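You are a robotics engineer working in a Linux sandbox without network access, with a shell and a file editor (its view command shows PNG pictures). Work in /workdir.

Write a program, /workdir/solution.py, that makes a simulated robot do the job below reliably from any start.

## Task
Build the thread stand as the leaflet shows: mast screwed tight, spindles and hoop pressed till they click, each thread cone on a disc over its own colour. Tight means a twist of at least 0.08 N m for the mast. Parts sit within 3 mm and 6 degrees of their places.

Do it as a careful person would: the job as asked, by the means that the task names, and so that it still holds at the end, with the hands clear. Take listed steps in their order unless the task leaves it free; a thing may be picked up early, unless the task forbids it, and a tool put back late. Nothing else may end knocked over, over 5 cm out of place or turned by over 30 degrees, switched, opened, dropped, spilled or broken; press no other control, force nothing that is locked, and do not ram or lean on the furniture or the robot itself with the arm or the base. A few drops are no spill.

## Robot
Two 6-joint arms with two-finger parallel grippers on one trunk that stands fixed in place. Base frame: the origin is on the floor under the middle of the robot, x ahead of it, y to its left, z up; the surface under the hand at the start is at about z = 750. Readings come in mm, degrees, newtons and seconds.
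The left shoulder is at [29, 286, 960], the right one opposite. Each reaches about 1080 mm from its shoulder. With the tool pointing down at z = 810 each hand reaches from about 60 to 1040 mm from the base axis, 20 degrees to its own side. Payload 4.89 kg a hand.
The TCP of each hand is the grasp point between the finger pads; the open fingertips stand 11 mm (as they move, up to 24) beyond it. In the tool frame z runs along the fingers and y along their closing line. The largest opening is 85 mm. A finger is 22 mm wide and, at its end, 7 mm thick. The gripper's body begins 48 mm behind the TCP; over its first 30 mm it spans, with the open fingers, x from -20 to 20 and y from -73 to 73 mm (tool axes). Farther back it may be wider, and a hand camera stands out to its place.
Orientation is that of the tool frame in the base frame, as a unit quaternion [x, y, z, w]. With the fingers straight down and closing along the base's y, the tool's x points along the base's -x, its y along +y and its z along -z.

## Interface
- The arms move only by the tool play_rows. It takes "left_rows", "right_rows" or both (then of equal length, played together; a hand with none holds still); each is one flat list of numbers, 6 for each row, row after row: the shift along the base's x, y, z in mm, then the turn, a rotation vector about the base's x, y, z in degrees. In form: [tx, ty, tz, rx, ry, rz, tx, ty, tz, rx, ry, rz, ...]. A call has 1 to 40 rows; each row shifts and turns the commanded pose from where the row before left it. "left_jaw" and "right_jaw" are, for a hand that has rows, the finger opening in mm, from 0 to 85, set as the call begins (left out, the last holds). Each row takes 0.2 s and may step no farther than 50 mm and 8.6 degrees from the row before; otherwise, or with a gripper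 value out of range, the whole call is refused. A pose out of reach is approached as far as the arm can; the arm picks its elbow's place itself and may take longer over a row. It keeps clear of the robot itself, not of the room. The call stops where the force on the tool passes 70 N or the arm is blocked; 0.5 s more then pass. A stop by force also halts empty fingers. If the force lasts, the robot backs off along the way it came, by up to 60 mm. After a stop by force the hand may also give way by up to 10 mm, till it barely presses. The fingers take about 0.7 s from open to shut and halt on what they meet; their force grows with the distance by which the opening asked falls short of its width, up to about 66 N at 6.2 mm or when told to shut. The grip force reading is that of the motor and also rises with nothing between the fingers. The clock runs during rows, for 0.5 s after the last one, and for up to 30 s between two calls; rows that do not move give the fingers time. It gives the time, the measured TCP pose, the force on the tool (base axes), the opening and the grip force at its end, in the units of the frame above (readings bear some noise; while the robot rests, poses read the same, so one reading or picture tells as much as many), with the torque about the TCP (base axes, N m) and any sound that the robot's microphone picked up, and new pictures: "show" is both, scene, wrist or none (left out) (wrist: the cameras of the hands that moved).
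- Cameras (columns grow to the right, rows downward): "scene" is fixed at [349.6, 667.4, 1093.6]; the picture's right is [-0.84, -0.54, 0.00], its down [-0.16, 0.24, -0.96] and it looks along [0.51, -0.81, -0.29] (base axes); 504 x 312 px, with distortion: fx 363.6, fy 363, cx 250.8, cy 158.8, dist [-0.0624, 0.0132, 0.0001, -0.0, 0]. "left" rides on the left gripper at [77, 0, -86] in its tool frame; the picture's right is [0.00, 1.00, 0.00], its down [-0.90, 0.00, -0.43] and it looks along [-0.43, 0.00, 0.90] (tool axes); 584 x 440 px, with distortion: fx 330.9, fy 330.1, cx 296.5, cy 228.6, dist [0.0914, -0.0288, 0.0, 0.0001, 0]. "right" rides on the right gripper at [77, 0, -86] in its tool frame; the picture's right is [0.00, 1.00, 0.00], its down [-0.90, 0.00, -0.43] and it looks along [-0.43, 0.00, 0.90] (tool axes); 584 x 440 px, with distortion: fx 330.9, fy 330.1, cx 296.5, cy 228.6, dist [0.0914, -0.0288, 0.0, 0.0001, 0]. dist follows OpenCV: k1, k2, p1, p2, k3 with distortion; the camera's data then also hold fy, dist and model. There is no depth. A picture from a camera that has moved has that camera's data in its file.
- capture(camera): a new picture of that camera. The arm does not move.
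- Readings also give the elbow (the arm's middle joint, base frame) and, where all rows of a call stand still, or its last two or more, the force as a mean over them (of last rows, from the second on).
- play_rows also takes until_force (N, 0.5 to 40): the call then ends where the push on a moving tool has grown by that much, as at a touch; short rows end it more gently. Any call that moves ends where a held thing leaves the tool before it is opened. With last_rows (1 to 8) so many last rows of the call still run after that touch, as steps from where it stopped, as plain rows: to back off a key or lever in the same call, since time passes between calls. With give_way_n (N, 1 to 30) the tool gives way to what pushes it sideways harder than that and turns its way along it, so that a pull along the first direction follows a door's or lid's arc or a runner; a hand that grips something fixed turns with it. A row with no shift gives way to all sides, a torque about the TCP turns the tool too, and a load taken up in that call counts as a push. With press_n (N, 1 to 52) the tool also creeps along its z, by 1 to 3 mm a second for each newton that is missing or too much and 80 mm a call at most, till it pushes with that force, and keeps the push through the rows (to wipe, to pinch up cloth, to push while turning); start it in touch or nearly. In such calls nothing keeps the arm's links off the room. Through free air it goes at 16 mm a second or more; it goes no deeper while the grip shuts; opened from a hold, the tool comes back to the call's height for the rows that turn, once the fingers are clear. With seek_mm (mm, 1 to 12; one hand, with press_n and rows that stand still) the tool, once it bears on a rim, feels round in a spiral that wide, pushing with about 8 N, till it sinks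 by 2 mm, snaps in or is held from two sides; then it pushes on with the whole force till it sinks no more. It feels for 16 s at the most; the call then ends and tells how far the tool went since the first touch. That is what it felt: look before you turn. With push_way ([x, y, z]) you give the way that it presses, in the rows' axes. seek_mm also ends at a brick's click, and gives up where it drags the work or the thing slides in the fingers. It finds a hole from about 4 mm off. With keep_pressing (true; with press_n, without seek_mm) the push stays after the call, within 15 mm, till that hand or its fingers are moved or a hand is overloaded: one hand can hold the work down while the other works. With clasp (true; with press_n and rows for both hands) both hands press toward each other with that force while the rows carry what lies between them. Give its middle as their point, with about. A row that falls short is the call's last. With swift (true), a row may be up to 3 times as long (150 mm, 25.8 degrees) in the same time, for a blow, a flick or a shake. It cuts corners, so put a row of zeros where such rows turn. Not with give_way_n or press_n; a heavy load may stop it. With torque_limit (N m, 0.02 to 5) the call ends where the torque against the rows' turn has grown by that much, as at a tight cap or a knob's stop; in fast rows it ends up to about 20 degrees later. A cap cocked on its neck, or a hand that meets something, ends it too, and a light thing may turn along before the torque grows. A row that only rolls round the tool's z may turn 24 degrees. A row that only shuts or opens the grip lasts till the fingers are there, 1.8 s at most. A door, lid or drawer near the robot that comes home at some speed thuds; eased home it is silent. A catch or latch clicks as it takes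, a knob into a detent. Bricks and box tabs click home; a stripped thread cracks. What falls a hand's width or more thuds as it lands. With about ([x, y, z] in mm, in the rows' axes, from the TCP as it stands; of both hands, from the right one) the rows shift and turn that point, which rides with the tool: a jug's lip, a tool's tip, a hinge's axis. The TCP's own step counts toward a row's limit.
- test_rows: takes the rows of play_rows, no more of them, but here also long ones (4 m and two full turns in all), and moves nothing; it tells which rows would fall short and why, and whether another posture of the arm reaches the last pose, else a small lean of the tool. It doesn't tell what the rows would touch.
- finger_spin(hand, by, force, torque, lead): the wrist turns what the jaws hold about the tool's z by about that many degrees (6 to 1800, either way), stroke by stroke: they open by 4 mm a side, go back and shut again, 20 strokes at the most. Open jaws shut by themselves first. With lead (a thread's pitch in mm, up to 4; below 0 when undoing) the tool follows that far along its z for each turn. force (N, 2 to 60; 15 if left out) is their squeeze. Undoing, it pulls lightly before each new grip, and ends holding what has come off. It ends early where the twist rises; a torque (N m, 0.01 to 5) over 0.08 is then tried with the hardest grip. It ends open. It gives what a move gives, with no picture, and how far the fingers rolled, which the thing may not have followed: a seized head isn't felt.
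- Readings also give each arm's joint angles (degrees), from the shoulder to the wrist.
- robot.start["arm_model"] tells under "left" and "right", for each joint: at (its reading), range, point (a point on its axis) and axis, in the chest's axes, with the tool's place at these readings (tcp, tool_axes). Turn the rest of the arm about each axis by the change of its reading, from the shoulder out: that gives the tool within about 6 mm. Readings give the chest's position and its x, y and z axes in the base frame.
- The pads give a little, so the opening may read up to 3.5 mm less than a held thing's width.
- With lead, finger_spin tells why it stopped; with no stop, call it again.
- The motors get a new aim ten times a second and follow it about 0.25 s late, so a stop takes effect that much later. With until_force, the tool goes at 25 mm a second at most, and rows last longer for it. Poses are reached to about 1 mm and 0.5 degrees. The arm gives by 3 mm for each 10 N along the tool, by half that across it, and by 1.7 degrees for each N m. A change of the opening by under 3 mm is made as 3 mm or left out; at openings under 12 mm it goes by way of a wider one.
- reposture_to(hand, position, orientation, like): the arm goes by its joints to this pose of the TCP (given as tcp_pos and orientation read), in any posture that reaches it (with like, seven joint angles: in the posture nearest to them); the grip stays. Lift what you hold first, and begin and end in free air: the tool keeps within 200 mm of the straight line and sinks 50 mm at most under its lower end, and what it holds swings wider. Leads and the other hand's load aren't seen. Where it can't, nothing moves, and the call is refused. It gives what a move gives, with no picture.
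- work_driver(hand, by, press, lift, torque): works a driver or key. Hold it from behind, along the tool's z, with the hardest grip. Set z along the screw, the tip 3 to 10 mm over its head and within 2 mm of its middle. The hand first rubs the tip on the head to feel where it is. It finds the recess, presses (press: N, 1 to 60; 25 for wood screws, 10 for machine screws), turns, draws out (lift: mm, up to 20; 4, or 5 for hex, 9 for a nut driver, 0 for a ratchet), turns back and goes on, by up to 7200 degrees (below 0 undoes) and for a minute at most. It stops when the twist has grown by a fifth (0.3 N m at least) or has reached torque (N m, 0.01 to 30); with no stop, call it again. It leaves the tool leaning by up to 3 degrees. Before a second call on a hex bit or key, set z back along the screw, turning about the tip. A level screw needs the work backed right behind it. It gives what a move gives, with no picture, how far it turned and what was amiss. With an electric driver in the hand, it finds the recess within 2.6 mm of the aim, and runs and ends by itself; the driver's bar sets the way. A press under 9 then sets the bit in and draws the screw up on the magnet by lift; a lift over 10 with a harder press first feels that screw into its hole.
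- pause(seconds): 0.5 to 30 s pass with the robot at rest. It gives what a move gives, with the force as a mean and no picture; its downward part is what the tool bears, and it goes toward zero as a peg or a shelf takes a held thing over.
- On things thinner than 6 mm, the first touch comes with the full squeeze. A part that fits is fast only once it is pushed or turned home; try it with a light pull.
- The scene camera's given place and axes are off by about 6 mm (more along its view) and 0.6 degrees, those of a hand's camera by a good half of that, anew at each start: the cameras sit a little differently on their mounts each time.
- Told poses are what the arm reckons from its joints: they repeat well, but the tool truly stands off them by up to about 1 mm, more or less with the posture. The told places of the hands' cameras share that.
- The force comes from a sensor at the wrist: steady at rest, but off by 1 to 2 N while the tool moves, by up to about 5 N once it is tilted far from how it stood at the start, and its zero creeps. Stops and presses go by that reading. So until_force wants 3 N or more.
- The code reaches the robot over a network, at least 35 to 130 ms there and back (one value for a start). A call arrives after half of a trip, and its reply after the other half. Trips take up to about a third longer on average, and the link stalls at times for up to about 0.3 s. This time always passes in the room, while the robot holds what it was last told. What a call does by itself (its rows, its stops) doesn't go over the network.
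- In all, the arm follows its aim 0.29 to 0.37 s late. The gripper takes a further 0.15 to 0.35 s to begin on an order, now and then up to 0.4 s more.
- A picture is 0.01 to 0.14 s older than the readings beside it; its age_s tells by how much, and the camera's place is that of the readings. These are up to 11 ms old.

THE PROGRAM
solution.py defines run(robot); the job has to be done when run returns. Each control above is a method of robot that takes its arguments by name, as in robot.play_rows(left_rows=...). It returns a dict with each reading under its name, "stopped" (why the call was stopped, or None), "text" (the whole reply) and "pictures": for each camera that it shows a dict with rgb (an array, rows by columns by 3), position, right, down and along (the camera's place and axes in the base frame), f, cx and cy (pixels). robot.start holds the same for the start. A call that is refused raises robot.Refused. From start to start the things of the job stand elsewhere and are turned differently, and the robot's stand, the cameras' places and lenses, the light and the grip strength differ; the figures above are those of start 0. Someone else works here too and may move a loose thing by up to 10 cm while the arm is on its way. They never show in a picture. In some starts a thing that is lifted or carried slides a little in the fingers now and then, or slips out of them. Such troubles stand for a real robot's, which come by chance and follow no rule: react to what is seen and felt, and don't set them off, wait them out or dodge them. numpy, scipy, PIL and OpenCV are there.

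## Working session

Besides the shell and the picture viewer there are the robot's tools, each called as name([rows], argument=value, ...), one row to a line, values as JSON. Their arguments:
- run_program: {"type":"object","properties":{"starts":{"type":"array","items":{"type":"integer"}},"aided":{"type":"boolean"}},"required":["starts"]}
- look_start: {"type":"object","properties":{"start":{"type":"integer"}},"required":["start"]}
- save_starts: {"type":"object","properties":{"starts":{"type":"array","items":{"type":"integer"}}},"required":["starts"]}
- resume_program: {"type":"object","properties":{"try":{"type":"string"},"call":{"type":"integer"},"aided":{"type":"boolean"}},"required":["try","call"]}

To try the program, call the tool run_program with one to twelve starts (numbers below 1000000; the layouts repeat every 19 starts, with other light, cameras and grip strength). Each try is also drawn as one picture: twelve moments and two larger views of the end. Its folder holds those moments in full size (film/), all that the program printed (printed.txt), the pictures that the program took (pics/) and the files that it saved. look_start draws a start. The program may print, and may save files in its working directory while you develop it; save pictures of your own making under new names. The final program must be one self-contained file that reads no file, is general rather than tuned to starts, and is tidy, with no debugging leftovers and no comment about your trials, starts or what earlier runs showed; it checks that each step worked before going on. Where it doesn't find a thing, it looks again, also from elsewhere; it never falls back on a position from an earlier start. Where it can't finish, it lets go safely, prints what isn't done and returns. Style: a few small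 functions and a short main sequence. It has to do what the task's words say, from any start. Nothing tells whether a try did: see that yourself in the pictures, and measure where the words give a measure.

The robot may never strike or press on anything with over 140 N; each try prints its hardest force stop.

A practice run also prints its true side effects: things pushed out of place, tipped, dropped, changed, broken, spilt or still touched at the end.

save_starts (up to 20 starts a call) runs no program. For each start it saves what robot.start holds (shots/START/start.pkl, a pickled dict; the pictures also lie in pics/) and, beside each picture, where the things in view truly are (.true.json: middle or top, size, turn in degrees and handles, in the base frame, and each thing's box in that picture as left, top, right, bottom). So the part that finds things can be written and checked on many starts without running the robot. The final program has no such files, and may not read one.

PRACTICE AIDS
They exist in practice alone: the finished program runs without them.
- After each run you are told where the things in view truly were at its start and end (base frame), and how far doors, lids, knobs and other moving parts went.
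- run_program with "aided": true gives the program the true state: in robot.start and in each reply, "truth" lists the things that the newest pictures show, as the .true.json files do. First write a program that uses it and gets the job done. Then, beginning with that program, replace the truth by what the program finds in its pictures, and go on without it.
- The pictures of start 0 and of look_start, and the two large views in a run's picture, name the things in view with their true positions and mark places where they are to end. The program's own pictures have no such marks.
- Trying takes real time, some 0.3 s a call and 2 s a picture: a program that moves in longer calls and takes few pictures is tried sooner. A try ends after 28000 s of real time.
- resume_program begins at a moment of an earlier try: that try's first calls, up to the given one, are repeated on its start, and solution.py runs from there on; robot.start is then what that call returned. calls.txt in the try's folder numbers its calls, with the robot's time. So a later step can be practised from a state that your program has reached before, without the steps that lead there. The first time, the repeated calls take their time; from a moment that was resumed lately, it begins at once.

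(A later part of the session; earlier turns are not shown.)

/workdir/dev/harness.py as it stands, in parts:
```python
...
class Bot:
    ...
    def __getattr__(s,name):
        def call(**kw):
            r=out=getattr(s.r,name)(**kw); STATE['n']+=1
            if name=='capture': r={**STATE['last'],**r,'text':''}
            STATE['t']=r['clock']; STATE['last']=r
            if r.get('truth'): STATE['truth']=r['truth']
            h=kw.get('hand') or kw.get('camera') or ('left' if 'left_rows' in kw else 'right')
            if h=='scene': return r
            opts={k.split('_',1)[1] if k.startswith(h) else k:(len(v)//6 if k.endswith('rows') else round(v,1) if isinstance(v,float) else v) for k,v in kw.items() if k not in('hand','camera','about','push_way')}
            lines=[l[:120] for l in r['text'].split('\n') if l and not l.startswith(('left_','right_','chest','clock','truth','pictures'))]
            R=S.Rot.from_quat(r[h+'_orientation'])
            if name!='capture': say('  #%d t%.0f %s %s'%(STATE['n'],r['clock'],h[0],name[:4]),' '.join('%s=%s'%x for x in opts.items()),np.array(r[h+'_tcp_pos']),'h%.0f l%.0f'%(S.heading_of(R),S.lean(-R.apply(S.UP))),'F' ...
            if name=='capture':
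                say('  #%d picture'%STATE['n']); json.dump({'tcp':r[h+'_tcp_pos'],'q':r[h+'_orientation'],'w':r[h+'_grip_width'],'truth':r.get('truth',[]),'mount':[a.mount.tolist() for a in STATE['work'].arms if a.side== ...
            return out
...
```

```bash
cd /workdir; sed -i "s/('left_','right_','chest','clock','truth','pictures')/('left_','right_','chest','clock','truth','pictures','left joints','right joints')/" dev/harness.py; f(){ sed -e 's/\["[a-z]* joints allow[^"]*"\]//' -e 's/"[a-z]* joints allow[^"]*"//' $1 | cut -c1-190; }; f runs/012_start22/log.txt | sed -n '/^plan mast/,$p' | head -34; echo; f runs/012_start25/log.txt | sed -n '/^plan mast/,$p' | head -40; tail -1 runs/012_start19/log.txt
```

```text
plan mast[ 885.4 -298.2  758.0] l0 h0 -> right held [ -0.0   0.0 160.4] t0 
  #45 t126 r play rows=18 jaw=32.0 [ 885.3 -297.9  988.9] h5 l0 F [0.6 0.5 0.3] Mz 0.01 w 32.3 0.1 
  #46 picture
recheck mast[ 885.1 -300.1  758.0] l0 h0 d[-0.3 -1.8] m0.56 
  #47 t127 r play rows=3 [ 885.0 -300.1  980.2] h5 l0 F [0.2 0.7 0.3] Mz 0.01 w 32.3 0.1 
  #48 t131 r play until_force=5 rows=16 [ 885.1 -300.3  918.2] h5 l0 F [0.2 0.7 1.2] Mz 0.02 w 32.3 0.0 
  #49 picture
recheck mast[ 885.8 -300.2  758.0] l0 h0 d[ 0.7 -0.2] m0.58 
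  #50 t134 r play rows=6 jaw=8.0 [ 885.1 -300.3  918.3] h5 l0 F [0.3 0.6 1.1] Mz 0.02 w 16.0 37.7 
  #51 t136 r play rows=5 [ 885.1 -300.3  968.3] h5 l0 F [-0.2  0.3  0.1] Mz 0.02 w 8.8 0.1 [, 'stopped in row 5 (right hand): the held thing left the tool; the commanded pose is now the meas
PRINT Trying again: the mast slipped out of the fingers.
  #52 t138 r play rows=6 jaw=24.8 [ 885.0 -300.3  968.3] h5 l0 F [0.2 0.3 0.3] Mz 0.03 w 24.8 0.0 
  #53 t140 r play rows=6 [ 885.5 -300.4 1038.5] h5 l0 F [ 0.0  0.5 -0.6] Mz 0.0 w 24.8 0.0 
  #54 t143 r play rows=13 jaw=85.0 [ 828.5 -211.5 1020.4] h-45 l9 F [0.7 0.6 0.3] Mz 0.0 w 85.3 0.0 
  #55 picture
  #56 t147 r play rows=14 jaw=85.0 [ 845.3 -300.7 1066.1] h-0 l7 F [0.3 0.9 0.2] Mz 0.04 w 85.3 0.1 
  #57 picture
  #58 t151 r play rows=14 jaw=85.0 [ 829.8 -384.4 1020.5] h45 l9 F [ 0.6 -0.2  0.7] Mz 0.04 w 85.3 0.1 
  #59 picture
find_parts mast 1/1
     mast[ 885.4 -299.5  758.0] l0 h-0 m0.52 (1.7s)
plan mast[ 885.4 -299.5  758.0] l0 h-0 -> right held [  0.0   0.0 160.4] t0 
  #60 t156 r play rows=11 jaw=32.0 [ 885.6 -300.0  988.9] h7 l0 F [0.2 0.3 0.3] Mz 0.02 w 31.9 0.0 
  #61 picture
recheck mast[ 885.3 -300.3  758.0] l0 h-0 d[-0.0 -0.7] m0.57 
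  #62 t157 r play rows=3 [ 885.2 -300.1  980.4] h7 l0 F [0.4 0.7 0.2] Mz 0.02 w 31.9 0.1 
  #63 t161 r play until_force=5 rows=16 [ 884.9 -300.0  918.5] h6 l0 F [0.3 0.3 0.4] Mz 0.02 w 31.9 0.1 
  #64 picture
recheck mast[ 885.7 -300.7  758.0] l0 h-0 d[ 0.3 -0.5] m0.59 
  #65 t164 r play rows=6 jaw=8.0 [ 884.9 -300.0  918.6] h6 l0 F [0.1 0.7 0.3] Mz 0.02 w 16.0 40.9 
  #66 t165 r play rows=5 [ 885.3 -299.9  968.6] h6 l0 F [ 0.6  0.4 -1.1] Mz 0.0 w 16.0 40.6 
  #67 t170 r play rows=18 [676.7 -88.5 967.2] h4 l0 F [ 0.8  0.5 -0.9] Mz 0.01 w 16.0 40.9 
  #68 picture
check_load [  2.6   0.1 186.4] ax[-1.0 -0.1] mast[673.7 -87.5 780.8] l1 h-3 m0.45 

plan mast[ 886.0 -150.2  758.0] l0 h0 -> right held [  0.0   0.0 160.4] t0 
  #46 t125 l play rows=16 [ 500.0  420.4 1079.8] h-0 l0 F [-0.2 -0.3  0.3] Mz 0.01 w 85.1 0.2 
  #47 t130 r play rows=20 jaw=32.0 [ 886.4 -150.2  988.6] h3 l0 F [-0.2 -0.1  0.1] Mz 0.01 w 32.3 0.1 
  #48 picture
recheck mast[ 885.7 -149.5  758.0] l0 h0 d[-0.4  0.7] m0.67 
  #49 t131 r play rows=3 [ 885.5 -149.3  980.7] h3 l0 F [ 0.2 -0.4  0.3] Mz 0.02 w 32.3 0.0 
  #50 t135 r play until_force=5 rows=16 [ 885.2 -149.4  918.4] h3 l0 F [0.0 0.0 0.7] Mz 0.01 w 32.3 0.1 
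  #51 picture
recheck mast[ 886.3 -149.5  758.0] l0 h0 d[0.7 0.1] m0.61 
  #52 t138 r play rows=6 jaw=8.0 [ 885.2 -149.4  918.5] h3 l0 F [0.2 0.0 0.9] Mz 0.02 w 16.1 34.6 
  #53 t140 r play rows=5 [ 885.3 -149.5  968.7] h3 l0 F [ 0.5 -0.4 -0.8] Mz -0.01 w 16.1 34.8 
  #54 t142 r play rows=17 [814.6  14.9 969.2] h-1 l0 F [ 0.2 -0.5  0.0] Mz 0.01 w 6.8 0.1 [, 'stopped in row 6 (right hand): the held thing left the tool; the commanded pose is now the measu
PRINT Trying again: the mast slipped out of the fingers.
  #55 t144 r play rows=6 jaw=22.8 [814.8  14.4 969.0] h-1 l0 F [ 0.3 -0.3 -0.4] Mz 0.01 w 22.9 0.0 
  #56 t145 r play rows=6 [ 813.2   14.0 1021.1] h-1 l0 F [ 0.3 -0.4 -0.1] Mz 0.0 w 22.9 0.0 ['right hand out of reach, approached as far as the arm can: row 4 (row 4: joint 3 at its end (1 i
  #57 t149 r play rows=15 jaw=85.0 [ 829.5  -63.8 1020.9] h-45 l10 F [-0.5 -0.3 -0.2] Mz 0.02 w 85.1 0.1 
  #58 picture
  #59 t153 r play rows=14 jaw=85.0 [ 813.4 -166.2 1065.1] h-0 l8 F [ 0.7 -0.3  0.0] Mz 0.01 w 85.1 0.1 
  #60 picture
  #61 t156 r play rows=14 jaw=85.0 [ 828.9 -236.2 1021.1] h45 l10 F [ 0.1 -0.2  0.0] Mz 0.02 w 85.1 0.1 
  #62 picture
find_parts mast 1/1
     mast[1043.2 -195.3  758.0] l0 h0 m0.28 (1.8s)
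plan mast[1043.2 -195.3  758.0] l0 h0 -> right held [ 84.9  -0.0 133.7] t35 
  #63 t162 r play rows=16 jaw=32.0 [ 996.0 -195.7  973.7] h0 l35 F [-0.9  0.4 -0.8] Mz -0.06 w 31.7 0.0 
  #64 picture
is_seen False mast[1046.1 -194.7  758.0] l0 h0  m0.18
PRINT Trying again: the mast is not where it was.
  #65 t164 r play rows=6 jaw=47.7 [ 996.0 -195.8  973.6] h0 l35 F [-1.0  0.5 -0.4] Mz -0.04 w 47.5 0.0 
  #66 t166 r play rows=6 [ 956.2 -196.0 1031.0] h0 l35 F [-0.4  0.1 -0.5] Mz -0.03 w 47.5 0.0 
  #67 t170 r play rows=15 jaw=85.0 [ 886.6 -142.0 1020.7] h-45 l10 F [-0.3  0.2  0.4] Mz 0.02 w 85.1 0.1 
  #68 picture
  #69 t174 r play rows=14 jaw=85.0 [ 832.8 -239.4 1065.9] h0 l8 F [ 1.2 -0.6 -0.2] Mz -0.01 w 85.1 0.0 
  #70 picture
  #71 t177 r play rows=14 jaw=85.0 [ 937.3 -288.5 1021.1] h45 l9 F [-0.2 -0.5  0.3] Mz 0.01 w 85.1 0.2 
  #72 picture
find_parts mast 1/1
     mast[1241.7 -102.7  760.8] l14 h0 m0.32 (1.7s)
plan mast[1241.7 -102.7  760.8] l14 h0 -> None 
PRINT Trying again: there is no way to take the mast.
END real 2364 cpu 36 sim 1689
```

```bash
cd /workdir; ls; cat dev/build.sh; cat solution.py; wc -l src/*.py dev/*.py; cat src/a_head.py src/b_parts.py src/c_see.py
```

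```text
dev
pics
runs
shots
solution.py
src
start0
tmp
cd /workdir/src && cat $(ls [a-z]_*.py) > /workdir/dev/stand.py
import sys; sys.path.insert(0,'/workdir/dev')
from harness import run
    63 src/a_head.py
   127 src/b_parts.py
   124 src/c_see.py
   129 src/d_find.py
   155 src/e_arm.py
   369 src/f_job.py
    45 dev/arm0.py
    75 dev/fit0.py
    67 dev/harness.py
    26 dev/m1.py
    31 dev/m2.py
    18 dev/m3.py
    14 dev/m4.py
    35 dev/m5.py
   117 dev/mock.py
    16 dev/sheet.py
   967 dev/stand.py
    15 dev/t1.py
    21 dev/t2.py
    31 dev/tv.py
    33 dev/vt.py
  2478 total
"""Builds the thread stand: mast, six spindles, six discs, six cones by colour, hoop.

Lengths are mm, angles degrees, forces N. Every part is a turned shape that is found by laying its
outline on the edges in the hand cameras' pictures. A pose is a pair (position, rotation).
"""
import itertools

import cv2
import numpy as np
from scipy.optimize import least_squares
from scipy.spatial.transform import Rotation as Rot

UP = np.array([0., 0., 1.])
TABLE, TRAY = 750., 758.


class Trouble(Exception):
    """A step did not work."""


def unit(v):
    return v / np.maximum(np.linalg.norm(v, axis=-1, keepdims=True), 1e-9)


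def grid(*ranges):
    return np.stack(np.meshgrid(*ranges, indexing='ij'), -1).reshape(-1, len(ranges)).astype(float)


def turn(vector):
    return Rot.from_rotvec(vector, degrees=True)


def spin(heading):
    return turn(np.multiply.outer(heading, UP))


def level(heading):
    return spin(heading).apply([1, 0, 0])


def swing(axis):
    """The shortest turn that takes the vertical to an axis."""
    return Rot.from_quat([-axis[1], axis[0], 0, 1.000001 + axis[2]])


def lean(axis):
    return np.degrees(np.arccos(np.clip(axis[..., 2], -1, 1)))


def pointing(heading, tilt=0.):
    """The fingers down, tilted forward, and then turned to a heading."""
    return spin(heading) * turn(np.multiply.outer(180. - tilt, [0, 1, 0]))


def heading_of(tool):
    q = (tool * pointing(0).inv()).as_quat(canonical=True)
    return np.degrees(2 * np.arctan2(q[..., 2], q[..., 3]))


def inverse(pose):
    return -pose[1].inv().apply(pose[0]), pose[1].inv()


# ---------------------------------------------------------------- the parts

def circle(centre, radius, count):
    """Points on a level circle, and its tangents there."""
    angles = np.arange(count) * 360 / count
    return centre + radius * level(angles), level(angles + 90)


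class Shape:
    """A turned part, given by the (height, radius) corners of its profile from foot to top.

    rings are further circles that show on it; marks are edges that repeat every period degrees.
    It is gripped at the height grip. On the stand its foot begins to engage entry above its seat
    and comes to rest, before it is screwed, pressed or let slide, rest above it.
    """

    def __init__(self, name, profile, rings=(), marks=(), period=10, grip=0, entry=0, rest=0, floors=(TRAY, TABLE), match=.5):
        self.name, self.profile, self.period = name, np.array(profile, np.float32), period
        self.grip, self.entry, self.rest, self.floors, self.match = grip, entry, rest, floors, match
        self.height, self.radius = float(profile[-1][0]), float(max(r for _, r in [*profile, *rings]))
        self.width = 2 * np.interp(grip, *self.profile.T)
        self.marks = [np.vstack(arrays) for arrays in zip(*marks, (np.zeros((0, 3)),) * 2)]
        edges = []
        for z, r in [*profile, *rings]:
            count = int(np.clip(r, 8, 48))
            edges += [(z, r, (k + .5) * 2 * np.pi / count, 0, 0) for k in range(count)]
        for (z0, r0), (z1, r1) in zip(profile, profile[1:]):
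            count = int((z1 - z0) / 4)
            edges += [(z0 + (z1 - z0) * t, r0 + (r1 - r0) * t, 0, side, (r1 - r0) / (z1 - z0))
                      for t in (np.arange(count) + .5) / max(count, 1) for side in (-1, 1)]
        self.edges = np.array(edges, np.float32)
        walls = [(z, np.interp(z, *self.profile.T)) for z in np.arange(self.height - 10, 0, -10)]
        self.cloud = np.vstack([circle(z * UP, r, int(np.clip(r * .7, 6, 40)))[0] for z, r in [*profile, *rings, *walls]])

    def outline(self, foot, axis, eye, stride=1):
        """Edge points and tangents as seen from eye, and which are in sight, for many poses at once."""
        z, r, angle, side, slope = self.edges[::stride].T
        foot, axis = np.float32(foot), np.float32(axis)
        to_eye = np.float32(eye) - foot
        high = (to_eye * axis).sum(-1, keepdims=True)
        far = np.linalg.norm(to_eye - high * axis, axis=-1, keepdims=True)
        u = unit(to_eye - high * axis)
        frame = np.stack([u, np.cross(axis, u), axis], -2)
        graze = (r + slope * (high - z)) / np.maximum(far, 1e-3)
        angle = angle + side * np.arccos(np.clip(graze, -1, 1))
        cos, sin, ring = np.cos(angle), np.sin(angle), 1 - side * side
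        points = np.stack([r * cos, r * sin, z + 0 * cos], -1)
        tangents = np.stack([slope * cos - ring * sin, slope * sin + ring * cos, side * side + 0 * cos], -1)
        seen = (ring > 0) | (np.abs(graze) < 1)
        ray = unit(np.stack([far, 0 * far, high], -1) - points)
        for step in (1.5, 5, 12, 25, 50):
            x, y, h = np.moveaxis(points + step * ray, -1, 0)
            seen &= np.hypot(x, y) > np.interp(h, *self.profile.T, left=0, right=0) - .2
        return foot[..., None, :] + points @ frame, tangents @ frame, seen


PLATE = 14.5
SOCKETS = 64 * level(60. * np.arange(6))
PATCHES = [circle(69 * way + PLATE * UP, 26, 40) for way in unit(SOCKETS)]
SPOKES = [(np.outer(np.arange(18, 60, 4), level(a)) + side * level(a + 90) + 4.2 * UP, np.tile(level(a), (11, 1)))
          for a in (0, 120, 240) for side in (-1.8, 1.8)]

BASE = Shape('base', [(0, 100), (PLATE, 100), (PLATE + .1, 12), (28, 12)], marks=PATCHES, period=60, grip=28, match=.3)
MAST = Shape('mast', [(0, 8), (170, 8), (170.1, 4), (182, 4)], grip=148, entry=8, rest=8, floors=(TRAY,), match=.25)
SPINDLE = Shape('spindle', [(0, 4), (10.9, 4), (11, 9), (15, 9), (15.1, 4), (102, 4)],
                grip=76, entry=11, rest=6, floors=(TRAY + 4,), match=.25)
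DISC = Shape('disc', [(0, 21), (10, 21)], [(10, 4.8)], grip=6, entry=87, rest=25, match=.55)
CONE = Shape('cone', [(0, 21), (6, 21), (6.1, 17.7), (58, 16.8), (61, 10), (69, 10)], [(69, 4.7)],
             grip=50, entry=77, match=.42)
HOOP = Shape('hoop', [(0, 12), (25, 12)], [(4.2, 62.2), (4.2, 65.4)], marks=SPOKES, period=120,
             grip=20, entry=12, rest=1.5, match=.45)


class Part:
    """A shape at a pose, which is that of the middle of its foot. A cone has its patch's number as colour."""

    def __init__(self, shape, foot, rotation=Rot.identity(), colour=None):
        self.shape, self.foot, self.rotation, self.colour = shape, np.array(foot, float), rotation, colour
        self.pose, self.axis = (self.foot, rotation), rotation.apply(UP)
        self.middle = self.foot + self.axis * shape.height / 2

    def points(self, local):
        return self.foot + self.rotation.apply(local)

    def carried(self, pose):
        """The part, given in the axes of that pose, in the outer axes."""
        return Part(self.shape, pose[0] + pose[1].apply(self.foot), pose[1] * self.rotation, self.colour)

    def moved(self, change):
        """Shifted by change[:3] and turned about its middle by change[3:]."""
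        foot = self.middle + change[:3] + turn(change[3:]).apply(self.foot - self.middle)
        return Part(self.shape, foot, turn(change[3:]) * self.rotation, self.colour)

    def turned(self, angle):
        return self.moved(np.r_[0, 0, 0, angle * self.axis])

    def marks(self):
        points, tangents = self.shape.marks
        return self.points(points), self.rotation.apply(tangents), np.ones(len(points), bool)

    def outline(self, eye):
        return [np.concatenate(pair) for pair in zip(self.shape.outline(self.foot, self.axis, eye), self.marks())]

    def cloud(self):
        return self.points(self.shape.cloud)


def hand_boxes(opening):
    """The gripper as boxes in the tool frame, each as (lowest corner, highest corner), fingers first."""
    y, tip = opening / 2, fingertip(opening)
    finger = [((-11, y, tip - 12), (11, y + 9, tip)), ((-11, y, tip - 38), (11, y + 14, tip - 12)),
              ((-19, y + 3, tip - 58), (19, y + 31, tip - 38)), ((-19, y + 3, -62), (19, 48 + y * .6, tip - 58))]
    fingers = [box for a, b in finger for box in ((a, b), ((a[0], -b[1], a[2]), (b[0], -a[1], b[2])))]
    body = [((-20, -61 - y * .28, -100), (20, 61 + y * .28, -48)), ((-38, -27, -190), (38, 27, -78)),
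            ((-27, -38, -190), (27, 38, -78)), ((-54, -18, -118), (-30, 18, -81)), ((38, -14, -112), (97, 14, -80))]
    return np.array(fingers + body, float)


def corners(box):
    return np.array(list(itertools.product(*box.T)))


def fingertip(opening):
    """How far the fingertips stand beyond the TCP."""
    return np.sqrt(57 ** 2 - (opening / 2 - 5) ** 2) - 32.5


# ---------------------------------------------------------------- seeing

class View:
    """A hand camera's picture, with its edge directions and with the fingers masked out."""

    def __init__(self, picture, pose, opening, mount):
        self.picture = picture
        self.lens = np.array([[picture['f'], 0, picture['cx']], [0, picture['fy'], picture['cy']], [0, 0, 1]])
        raw = np.dstack([picture['rgb'], np.full(picture['rgb'].shape[:2], 255, np.uint8)])
        raw = cv2.undistort(raw, self.lens, np.array(picture['dist']))
        self.image = cv2.GaussianBlur(np.float32(raw[..., :3]), (0, 0), .7)
        self.image *= 120 / np.percentile(self.image, 70)
        self.free = np.float32(cv2.erode(raw[..., 3], np.ones((5, 5))) > 250)
        self.remount(mount)
        for box in hand_boxes(opening)[:8]:
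            self.hide(pose[0] + pose[1].apply(corners(box)))
        gx, gy = (cv2.Sobel(self.image, -1, k, 1 - k) / 8 for k in (1, 0))
        power = (gx * gx + gy * gy).sum(2)
        noise = 3 * np.median(power) + 2
        grain = np.dstack([(gy * gy - gx * gx).sum(2), -2 * (gx * gy).sum(2)]) / (power + noise)[..., None]
        self.fine, self.coarse = (cv2.GaussianBlur(np.float32(grain), (0, 0), blur) for blur in (.5, 1.6))

    def remount(self, mount):
        """Corrects the camera's told place by a shift and a turn in its own axes."""
        axes = Rot.from_matrix([self.picture[k] for k in ('right', 'down', 'along')])
        self.eye = self.picture['position'] + axes.inv().apply(mount[:3])
        self.matrix = (self.lens @ (turn(mount[3:]) * axes).as_matrix()).T

    def project(self, points):
        q = (points - self.eye.astype(points.dtype)) @ self.matrix.astype(points.dtype)
        return q[..., :2] / np.maximum(q[..., 2:], 5)

    def sample(self, image, uv):
        values = cv2.remap(image, np.float32(uv).reshape(len(uv), -1, 2), None, cv2.INTER_LINEAR)
        return values.reshape(uv.shape[:-1] + image.shape[2:])

    def hide(self, points):
        hull = cv2.convexHull(np.int32(np.round(self.project(points))))
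        cv2.fillConvexPoly(self.free, hull, 0)
        cv2.polylines(self.free, [hull], True, 0, 4)

    def signs(self, colour):
        """Where the picture has about this colour or, with none given, where it has edges."""
        if colour is None:
            return np.float32(cv2.blur(np.linalg.norm(self.fine, axis=2), (9, 9)) > .3)
        return cv2.dilate(np.float32(np.linalg.norm(tint(self.image) - tint(colour), axis=2) < .16), np.ones((5, 5)))


def tint(colour):
    """A colour without its brightness."""
    return unit(np.asarray(colour) + 10.)


def colour_at(points, views):
    """The median colour over the last but one axis of points and over the views that show them."""
    colours = [np.where(view.sample(view.free, uv)[..., None] > .9, view.sample(view.image, uv), np.nan)
               for view in views for uv in [view.project(points)]]
    return np.ma.median(np.ma.masked_invalid(np.concatenate(colours, -2)), -2).filled(255)


def likeness(outline, views, sharpness='fine'):
    """How well the pictures' edges run along outline(eye): 1 at best, about 0 by chance."""
    total = weight = 0
    for view in views:
        points, tangents, seen = outline(view.eye)
        uv = view.project(points)
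        du, dv = np.moveaxis(view.project(points + tangents) - uv, -1, 0)
        grain, free = view.sample(getattr(view, sharpness), uv), view.sample(view.free, uv)
        length = np.hypot(du, dv) + 1e-6
        total += (seen * free * (grain[..., 0] * (du * du - dv * dv) + grain[..., 1] * 2 * du * dv) / length).sum(-1)
        weight += (seen * (.15 + .85 * free) * length).sum(-1)
    return total / (weight + 1e-6)


def nearest_edges(view, points, tangents, seen, reach):
    """For each outline point the edge pixel across it, the direction across and a weight."""
    uv = view.project(points)
    along = unit(view.project(points + tangents) - uv)
    across = along[:, ::-1] * [1, -1]
    steps = np.arange(-reach - 1, reach + 1.01, .5)
    line = uv[:, None] + steps[:, None] * across[:, None]
    profile = sum(view.sample(view.image, line + k * along[:, None]) for k in (-1.2, 0, 1.2)) / 3
    slope = np.linalg.norm(profile[:, 2:] - profile[:, :-2], axis=2)
    before, here, after = slope[:, :-2], slope[:, 1:-1], slope[:, 2:]
    peak = (here >= before) & (here >= after)
    best = np.arange(len(uv)), np.argmax(here * peak * np.exp(-(steps[2:-2] / reach) ** 2), 1)
    a, b, c = before[best], here[best], after[best]
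    offset = steps[2:-2][best[1]] + .25 * np.clip((a - c) / np.minimum(a - 2 * b + c, -1e-6), -1, 1)
    weight = seen * view.sample(view.free, uv) * peak[best] * np.clip((b - 1.5) / 5, 0, 1)
    return uv + offset[:, None] * across, across, weight


def fit_edges(outline, views, ways, reaches):
    """The change, made up of the rows of ways, that lays outline(change, view) on the pictures' edges."""
    x = np.zeros(len(ways))
    for reach in reaches:
        edges = [nearest_edges(view, *outline(x @ ways, view), reach) for view in views]

        def misses(x):
            points = [outline(x @ ways, view)[0] for view in views]
            return np.concatenate([((view.project(p) - uv) * across).sum(1) * weight
                                   for view, p, (uv, across, weight) in zip(views, points, edges)] + [x])

        def slopes(x):
            here = misses(x)
            return np.transpose([(misses(x + step) - here) / .05 for step in np.eye(len(x)) * .05])

        x = least_squares(misses, x, slopes, loss='soft_l1', f_scale=reach / 8, max_nfev=4).x
    return x @ ways


def freedom(*spreads):
    """Ways to move: how far a part is expected to shift along and turn about x, y and z."""
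    return np.diag(spreads)[np.flatnonzero(spreads)]


def refine(part, views, ways, reaches=(4, 2.5, 1.5)):
    return part.moved(fit_edges(lambda change, view: part.moved(change).outline(view.eye), views, ways, reaches))


def is_seen(part, views):
    return likeness(part.outline, views) > part.shape.match
```

```bash
cd /workdir; cat src/d_find.py src/e_arm.py
```

```text
# ---------------------------------------------------------------- finding

def best_poses(shape, feet, axes, views, count):
    """The parts that match best among these poses, no two of them at the same place."""
    for stride, keep in ((5, 4000), (1, 1500)):
        score = [likeness(lambda eye: shape.outline(feet[k:k + 4000], axes[k:k + 4000], eye, stride), views, 'coarse')
                 for k in range(0, len(feet), 4000)]
        order = np.argsort(-np.concatenate(score + [[]]))[:keep]
        feet, axes = feet[order], axes[order]
    found = []
    while len(feet) and len(found) < count:
        found.append(Part(shape, feet[0], swing(axes[0])))
        others = np.linalg.norm(feet + axes * shape.height / 2 - found[-1].middle, axis=1) > 15
        feet, axes = feet[others], axes[others]
    return found


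def orient(part, views):
    """The part turned about its axis so that its marks match."""
    if len(part.shape.marks[0]) == 0:
        return part
    angles = np.arange(-part.shape.period / 2, part.shape.period / 2, 2)
    return max(map(part.turned, angles), key=lambda p: likeness(lambda eye: p.marks(), views, 'coarse'))


def directions(leans, step):
    return np.vstack([spin(np.linspace(0, 360, int(360 * np.sin(np.radians(a)) / step) + 1, endpoint=False))
                      .apply(turn([0, a, 0]).apply(UP)) for a in leans])


def resting_poses(shape, views, spots, floors, axes, colour=None):
    """Poses in which the shape rests on a floor; if it is tipped, only where the pictures show something."""
    heights, radii = shape.profile.T
    rises = np.max((shape.height / 2 - heights) * axes[:, 2:] + radii * np.hypot(*axes[:, :2].T)[:, None], 1)
    signs = [view.signs(colour) for view in views]
    feet, turned = [], []
    for floor, rise in itertools.product(floors, np.unique(rises.round(1))):
        middles = np.c_[spots, np.full(len(spots), floor + rise)]
        votes = sum(view.sample(view.free * (2 * sign - 1), view.project(middles)) for view, sign in zip(views, signs))
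        middles = middles[(votes > .5) | (len(axes) == 1)]
        for axis in axes[rises.round(1) == rise]:
            feet.append(middles - axis * shape.height / 2)
            turned.append(np.tile(axis, (len(middles), 1)))
    return np.vstack(feet), np.vstack(turned)


def spots_round(centre, radius, step=3):
    spots = grid(*[np.arange(-radius, radius + 1, step)] * 2)
    return centre[:2] + spots[np.hypot(*spots.T) <= radius]


def find_base(view, like=Rot.identity()):
    """The base, wherever it stands in one picture and turned nearest to like, or None."""
    poses = resting_poses(BASE, [view], spots_round(np.array([750, 0]), 340, 4), [TABLE], UP[None])
    bases = [orient(Part(BASE, plate.foot, like), [view]) for plate in best_poses(BASE, *poses, [view], 4)]
    bases = [refine(base, [view], freedom(5, 5, 3, 0, 0, 3), (6, 3, 2)) for base in bases]
    base = max(bases, key=lambda base: likeness(base.outline, [view]))
    return base if is_seen(base, [view]) else None


def calibrate(base, views):
    """The base and the camera's true place on its mount, fitted together to views from all round."""
    def outline(change, view):
        view.remount(change[6:])
        return base.moved(change[:6]).outline(view.eye)

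    base = Part(BASE, [*base.foot[:2], TABLE], base.rotation)
    change = fit_edges(outline, views, freedom(10, 10, .5, 0, 0, 5, 8, 8, 12, 1, 1, 1), (9, 6, 3, 2, 1.5))
    for view in views:
        view.remount(change[6:])
    return base.moved(change[:6]), change[6:]


def patch_colours(base, views):
    spots = np.stack([circle(69 * way + PLATE * UP, 21, 12)[0] for way in unit(SOCKETS)])
    return colour_at(base.points(spots.reshape(-1, 3)).reshape(spots.shape), views)


def cone_colour(cone, views, colours):
    """The number of the patch that has the colour of this cone's thread."""
    thread = cone.points(np.vstack([circle(z * UP, 10, 6)[0] for z in (25, 35, 45)]))
    return int(np.argmin(np.linalg.norm(tint(colours) - tint(colour_at(thread, views)), axis=1)))


def overlap(a, b):
    """Whether two fitted parts claim the same room."""
    spines = [p.points(np.outer(np.linspace(.1, .9, 12) * p.shape.height, UP)) for p in (a, b)]
    gap = np.linalg.norm(spines[0][:, None] - spines[1], axis=2).min()
    return gap < max(.38 * (a.shape.width + b.shape.width), 7)


def settle(part, views):
    """The part fitted to the views; if it then stands about upright on a floor, exactly so."""
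    part = refine(orient(part, views), views, freedom(3, 3, 1.5, 8, 8, 3 * (part.shape is HOOP)))
    floor = min(part.shape.floors, key=lambda floor: abs(floor - part.foot[2]))
    if lean(part.axis) > (3 if part.shape is HOOP else 7) or abs(floor - part.foot[2]) > 5:
        return part
    part = Part(part.shape, [*part.middle[:2], floor], swing(part.axis).inv() * part.rotation)
    return refine(part, views, freedom(2, 2, 0, 0, 0, 0), (2, 1.5))


def detect(shape, views, poses, count, known):
    """Up to count parts near the given poses that the pictures bear out and that are none of those known."""
    parts = [settle(part, views) for part in best_poses(shape, *poses, views, 2 * count + 4)]
    found = []
    for part in sorted(parts, key=lambda part: -likeness(part.outline, views)):
        if len(found) < count and is_seen(part, views) and not any(overlap(part, other) for other in found + known):
            found.append(part)
    return found


def find_parts(shape, views, centre, count, known, colours):
    """Up to count parts of a shape round a place: first those that stand, then those that lean or lie."""
    spots = spots_round(centre, 230)
    found = detect(shape, views, resting_poses(shape, views, spots, shape.floors, UP[None]), count, known)
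    axes = {CONE: directions((20, 35, 50, 65, 80, 93), 14), DISC: directions((10, 20), 12), HOOP: directions((7, 14), 6)}
    axes = axes.get(shape, directions((90,), 5))
    for colour in range(6) if shape is CONE else [None]:
        if shape is CONE:
            for cone in found:
                cone.colour = cone_colour(cone, views, colours)
        if len(found) < count and (colour is None or all(part.colour != colour for part in found + known)):
            poses = resting_poses(shape, views, spots, (TABLE, TRAY), axes, None if colour is None else colours[colour])
            found += detect(shape, views, poses, count - len(found) if colour is None else 1, found + known)
    for cone in found if shape is CONE else []:
        cone.colour = cone_colour(cone, views, colours)
    return found


# ---------------------------------------------------------------- moving

def between(start, end, step):
    """Poses in steps from start (left out) to end; the hand turns by way of heading 0, as its wrist must."""
    headings = [heading_of(pose[1]) for pose in (start, end)]
    leans = [(pose[1] * pointing(h).inv()).as_rotvec(degrees=True) for pose, h in zip((start, end), headings)]
    angle = abs(headings[1] - headings[0]) + np.linalg.norm(leans[1] - leans[0])
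    count = int(max(np.linalg.norm(end[0] - start[0]) / step, angle / 8)) + 1
    places, tipped, turned = (np.linspace(a, b, count + 1)[1:] for a, b in ((start[0], end[0]), leans, headings))
    return places, turn(tipped) * pointing(turned)


def raised(pose, height):
    return pose[0] + height * UP, pose[1]


def backed(pose, distance):
    return pose[0] - distance * pose[1].apply(UP), pose[1]


class Arm:
    """One arm with its hand and camera. load is the part that it holds, in the tool frame."""

    def __init__(self, robot, side):
        self.robot, self.side, self.reply = robot, side, robot.start
        self.sign = 1 if side == 'left' else -1
        self.shoulder = np.add(robot.start['chest position'], robot.start['arm_model'][side]['point'][0])
        self.mount, self.colours, self.load = np.zeros(6), None, None

    def read(self, name):
        return np.array(self.reply[f'{self.side}_{name}'])

    @property
    def pose(self):
        return self.read('tcp_pos'), Rot.from_quat(self.read('orientation'))

    @property
    def opening(self):
        return float(np.clip(self.read('grip_width'), 0, 85))

    @property
    def held(self):
        return self.load.carried(self.pose)

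    def look(self):
        picture = self.robot.capture(camera=self.side)['pictures'][self.side]
        return View(picture, self.pose, self.opening, self.mount)

    def play(self, rows, jaw=None, **options):
        """Plays rows and tells why they were stopped, if they were."""
        options[f'{self.side}_rows'] = np.ravel(rows).tolist()
        if jaw is not None:
            options[f'{self.side}_jaw'] = float(np.clip(jaw, 0, 85))
        self.reply = self.robot.play_rows(**options)
        if self.load and self.opening < self.load.shape.width - 5:
            name, self.load = self.load.shape.name, None
            raise Trouble(f'the {name} slipped out of the fingers')
        return self.reply['stopped']

    def jaw(self, opening):
        self.play(np.zeros((6, 6)), opening)

    def follow(self, poses, step=35, jaw=None, **options):
        """Goes straight from pose to pose, with a halt at each; tells why it was stopped, if it was."""
        rows, last = [], self.pose
        for pose in poses:
            for place, tool in zip(*between(last, pose, step)):
                rows.append(np.r_[place - last[0], (tool * last[1].inv()).as_rotvec(degrees=True)])
                last = place, tool
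            rows += [np.zeros(6)] * 2
        for k in range(0, len(rows), 40):
            stopped = self.play(rows[k:k + 40], jaw, **options)
            if stopped:
                return stopped

    def move(self, *poses, **options):
        stopped = self.follow(poses, **options)
        if stopped or np.linalg.norm(self.pose[0] - poses[-1][0]) > 25:
            raise Trouble(f'the {self.side} hand did not get to its place: {stopped}')

    def feel(self, pose, step=4.5, force=5):
        """Goes slowly to a pose; True if it touched something on the way."""
        return bool(self.follow([pose], step, until_force=force))

    def wrist(self, places, tools):
        """The middles of the three wrist joints for these poses."""
        fingers = tools.apply(UP)
        last = places - 242 * fingers
        x, y = np.moveaxis(last - self.shoulder, -1, 0)[:2]
        across = level(np.degrees(np.arctan2(y, x) + self.sign * np.arcsin(127 / np.hypot(x, y))) + 90)
        middle = last - 100 * unit(np.cross(fingers, across))
        return np.stack([middle + self.sign * 127 * across, middle, last], -2)

    def reaches(self, places, tools):
        stretch = np.linalg.norm(self.wrist(places, tools)[..., 0, :] - self.shoulder, axis=-1)
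        return (stretch < 803) & (np.abs(heading_of(tools)) < 146) & (lean(-tools.apply(UP)) < 62)

    def within_reach(self, pose):
        """The pose, drawn toward the shoulder as far as need be."""
        way = unit((self.shoulder - pose[0]) * [1, 1, 0])
        return next((p for k in range(0, 400, 5) for p in [(pose[0] + k * way, pose[1])] if self.reaches(*p)), pose)

    def room(self, places, tools, opening, cloud, load=None):
        """For each pose the least distance of hand, wrist and load from the cloud's points and from the table."""
        cloud = cloud[np.linalg.norm(cloud - places[:, None], axis=2).min(0) < 400]
        cloud = np.vstack([cloud, np.zeros(3)])
        local = np.float32((cloud - places[:, None]) @ tools.as_matrix())
        boxes, wrist = np.float32(hand_boxes(opening)), self.wrist(places, tools)
        gaps = [np.linalg.norm(local - np.clip(local, *box), axis=2) for box in boxes]
        gaps += [np.linalg.norm(cloud - wrist[:, k, None], axis=2) - 70 for k in range(3)]
        gaps += [places[:, 2:] + tools.as_matrix()[:, 2] @ np.vstack([corners(box) for box in boxes[4:]]).T - TRAY,
                 wrist[..., 2] - 70 - TRAY]
        if load:
            x, y, z = np.moveaxis((local - load.foot) @ load.rotation.as_matrix(), -1, 0)
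            gaps.append(np.max([np.hypot(x, y) - load.shape.radius, -z, z - load.shape.height], 0))
        return np.hstack(gaps).min(1)

    def travel(self, goal, cloud, jaw=None):
        """Goes up, across and down to a pose, on the shortest of some ways that has room."""
        start, best = self.pose, (-np.inf, None)
        top = max(start[0][2], goal[0][2])
        aside = np.cross(unit((goal[0] - start[0]) * [1, 1, 0]), UP)
        for rise, bend in sorted(grid([0, 30, 60, 100, 150], [0, 60, -60, 120, -120]), key=lambda w: w[0] + abs(w[1])):
            way = [self.within_reach(raised(pose, top + rise - pose[0][2])) for pose in (start, goal)]
            if bend:
                places, tools = between(*way, 5)
                way.insert(1, (places[len(places) * 2 // 3] + bend * aside, tools[len(places) * 2 // 3]))
            legs = [between(a, b, 12) for a, b in zip(way, way[1:])]
            path = np.vstack([leg[0] for leg in legs]), Rot.concatenate([leg[1] for leg in legs])
            room = self.room(*path, max(jaw or 0, self.opening), cloud, self.load).min() - 100 * (not self.reaches(*path).all())
            best = max(best, (room, way), key=lambda option: option[0])
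            if room > 12:
                break
        if best[0] < 2:
            raise Trouble(f'there is no free way for the {self.side} hand')
        way = [b for a, b in zip([start] + best[1], best[1]) if b is not best[1][0] or np.linalg.norm(a[0] - b[0]) > 1]
        self.move(*way, *([goal] if np.linalg.norm(way[-1][0] - goal[0]) > .1 else []), jaw=jaw)

    def relax(self, unloaded):
        """Gives way till the hand feels no more force than it did in free air."""
        for _ in range(4):
            force = self.read('ft_force') - unloaded
            if np.linalg.norm(force) < 3:
                return
            self.play([np.r_[force * [.15, .15, .3], 0, 0, 0], np.zeros(6), np.zeros(6)])

    def press(self, force):
        """Presses straight down till the force is reached; True if something clicked."""
        unloaded = self.read('ft_force')
        self.play(np.zeros((16, 6)), press_n=force, push_way=[0, 0, -1])
        clicked = 'snap' in self.reply['text'] or 'click' in self.reply['text']
        self.relax(unloaded)
        return clicked
```

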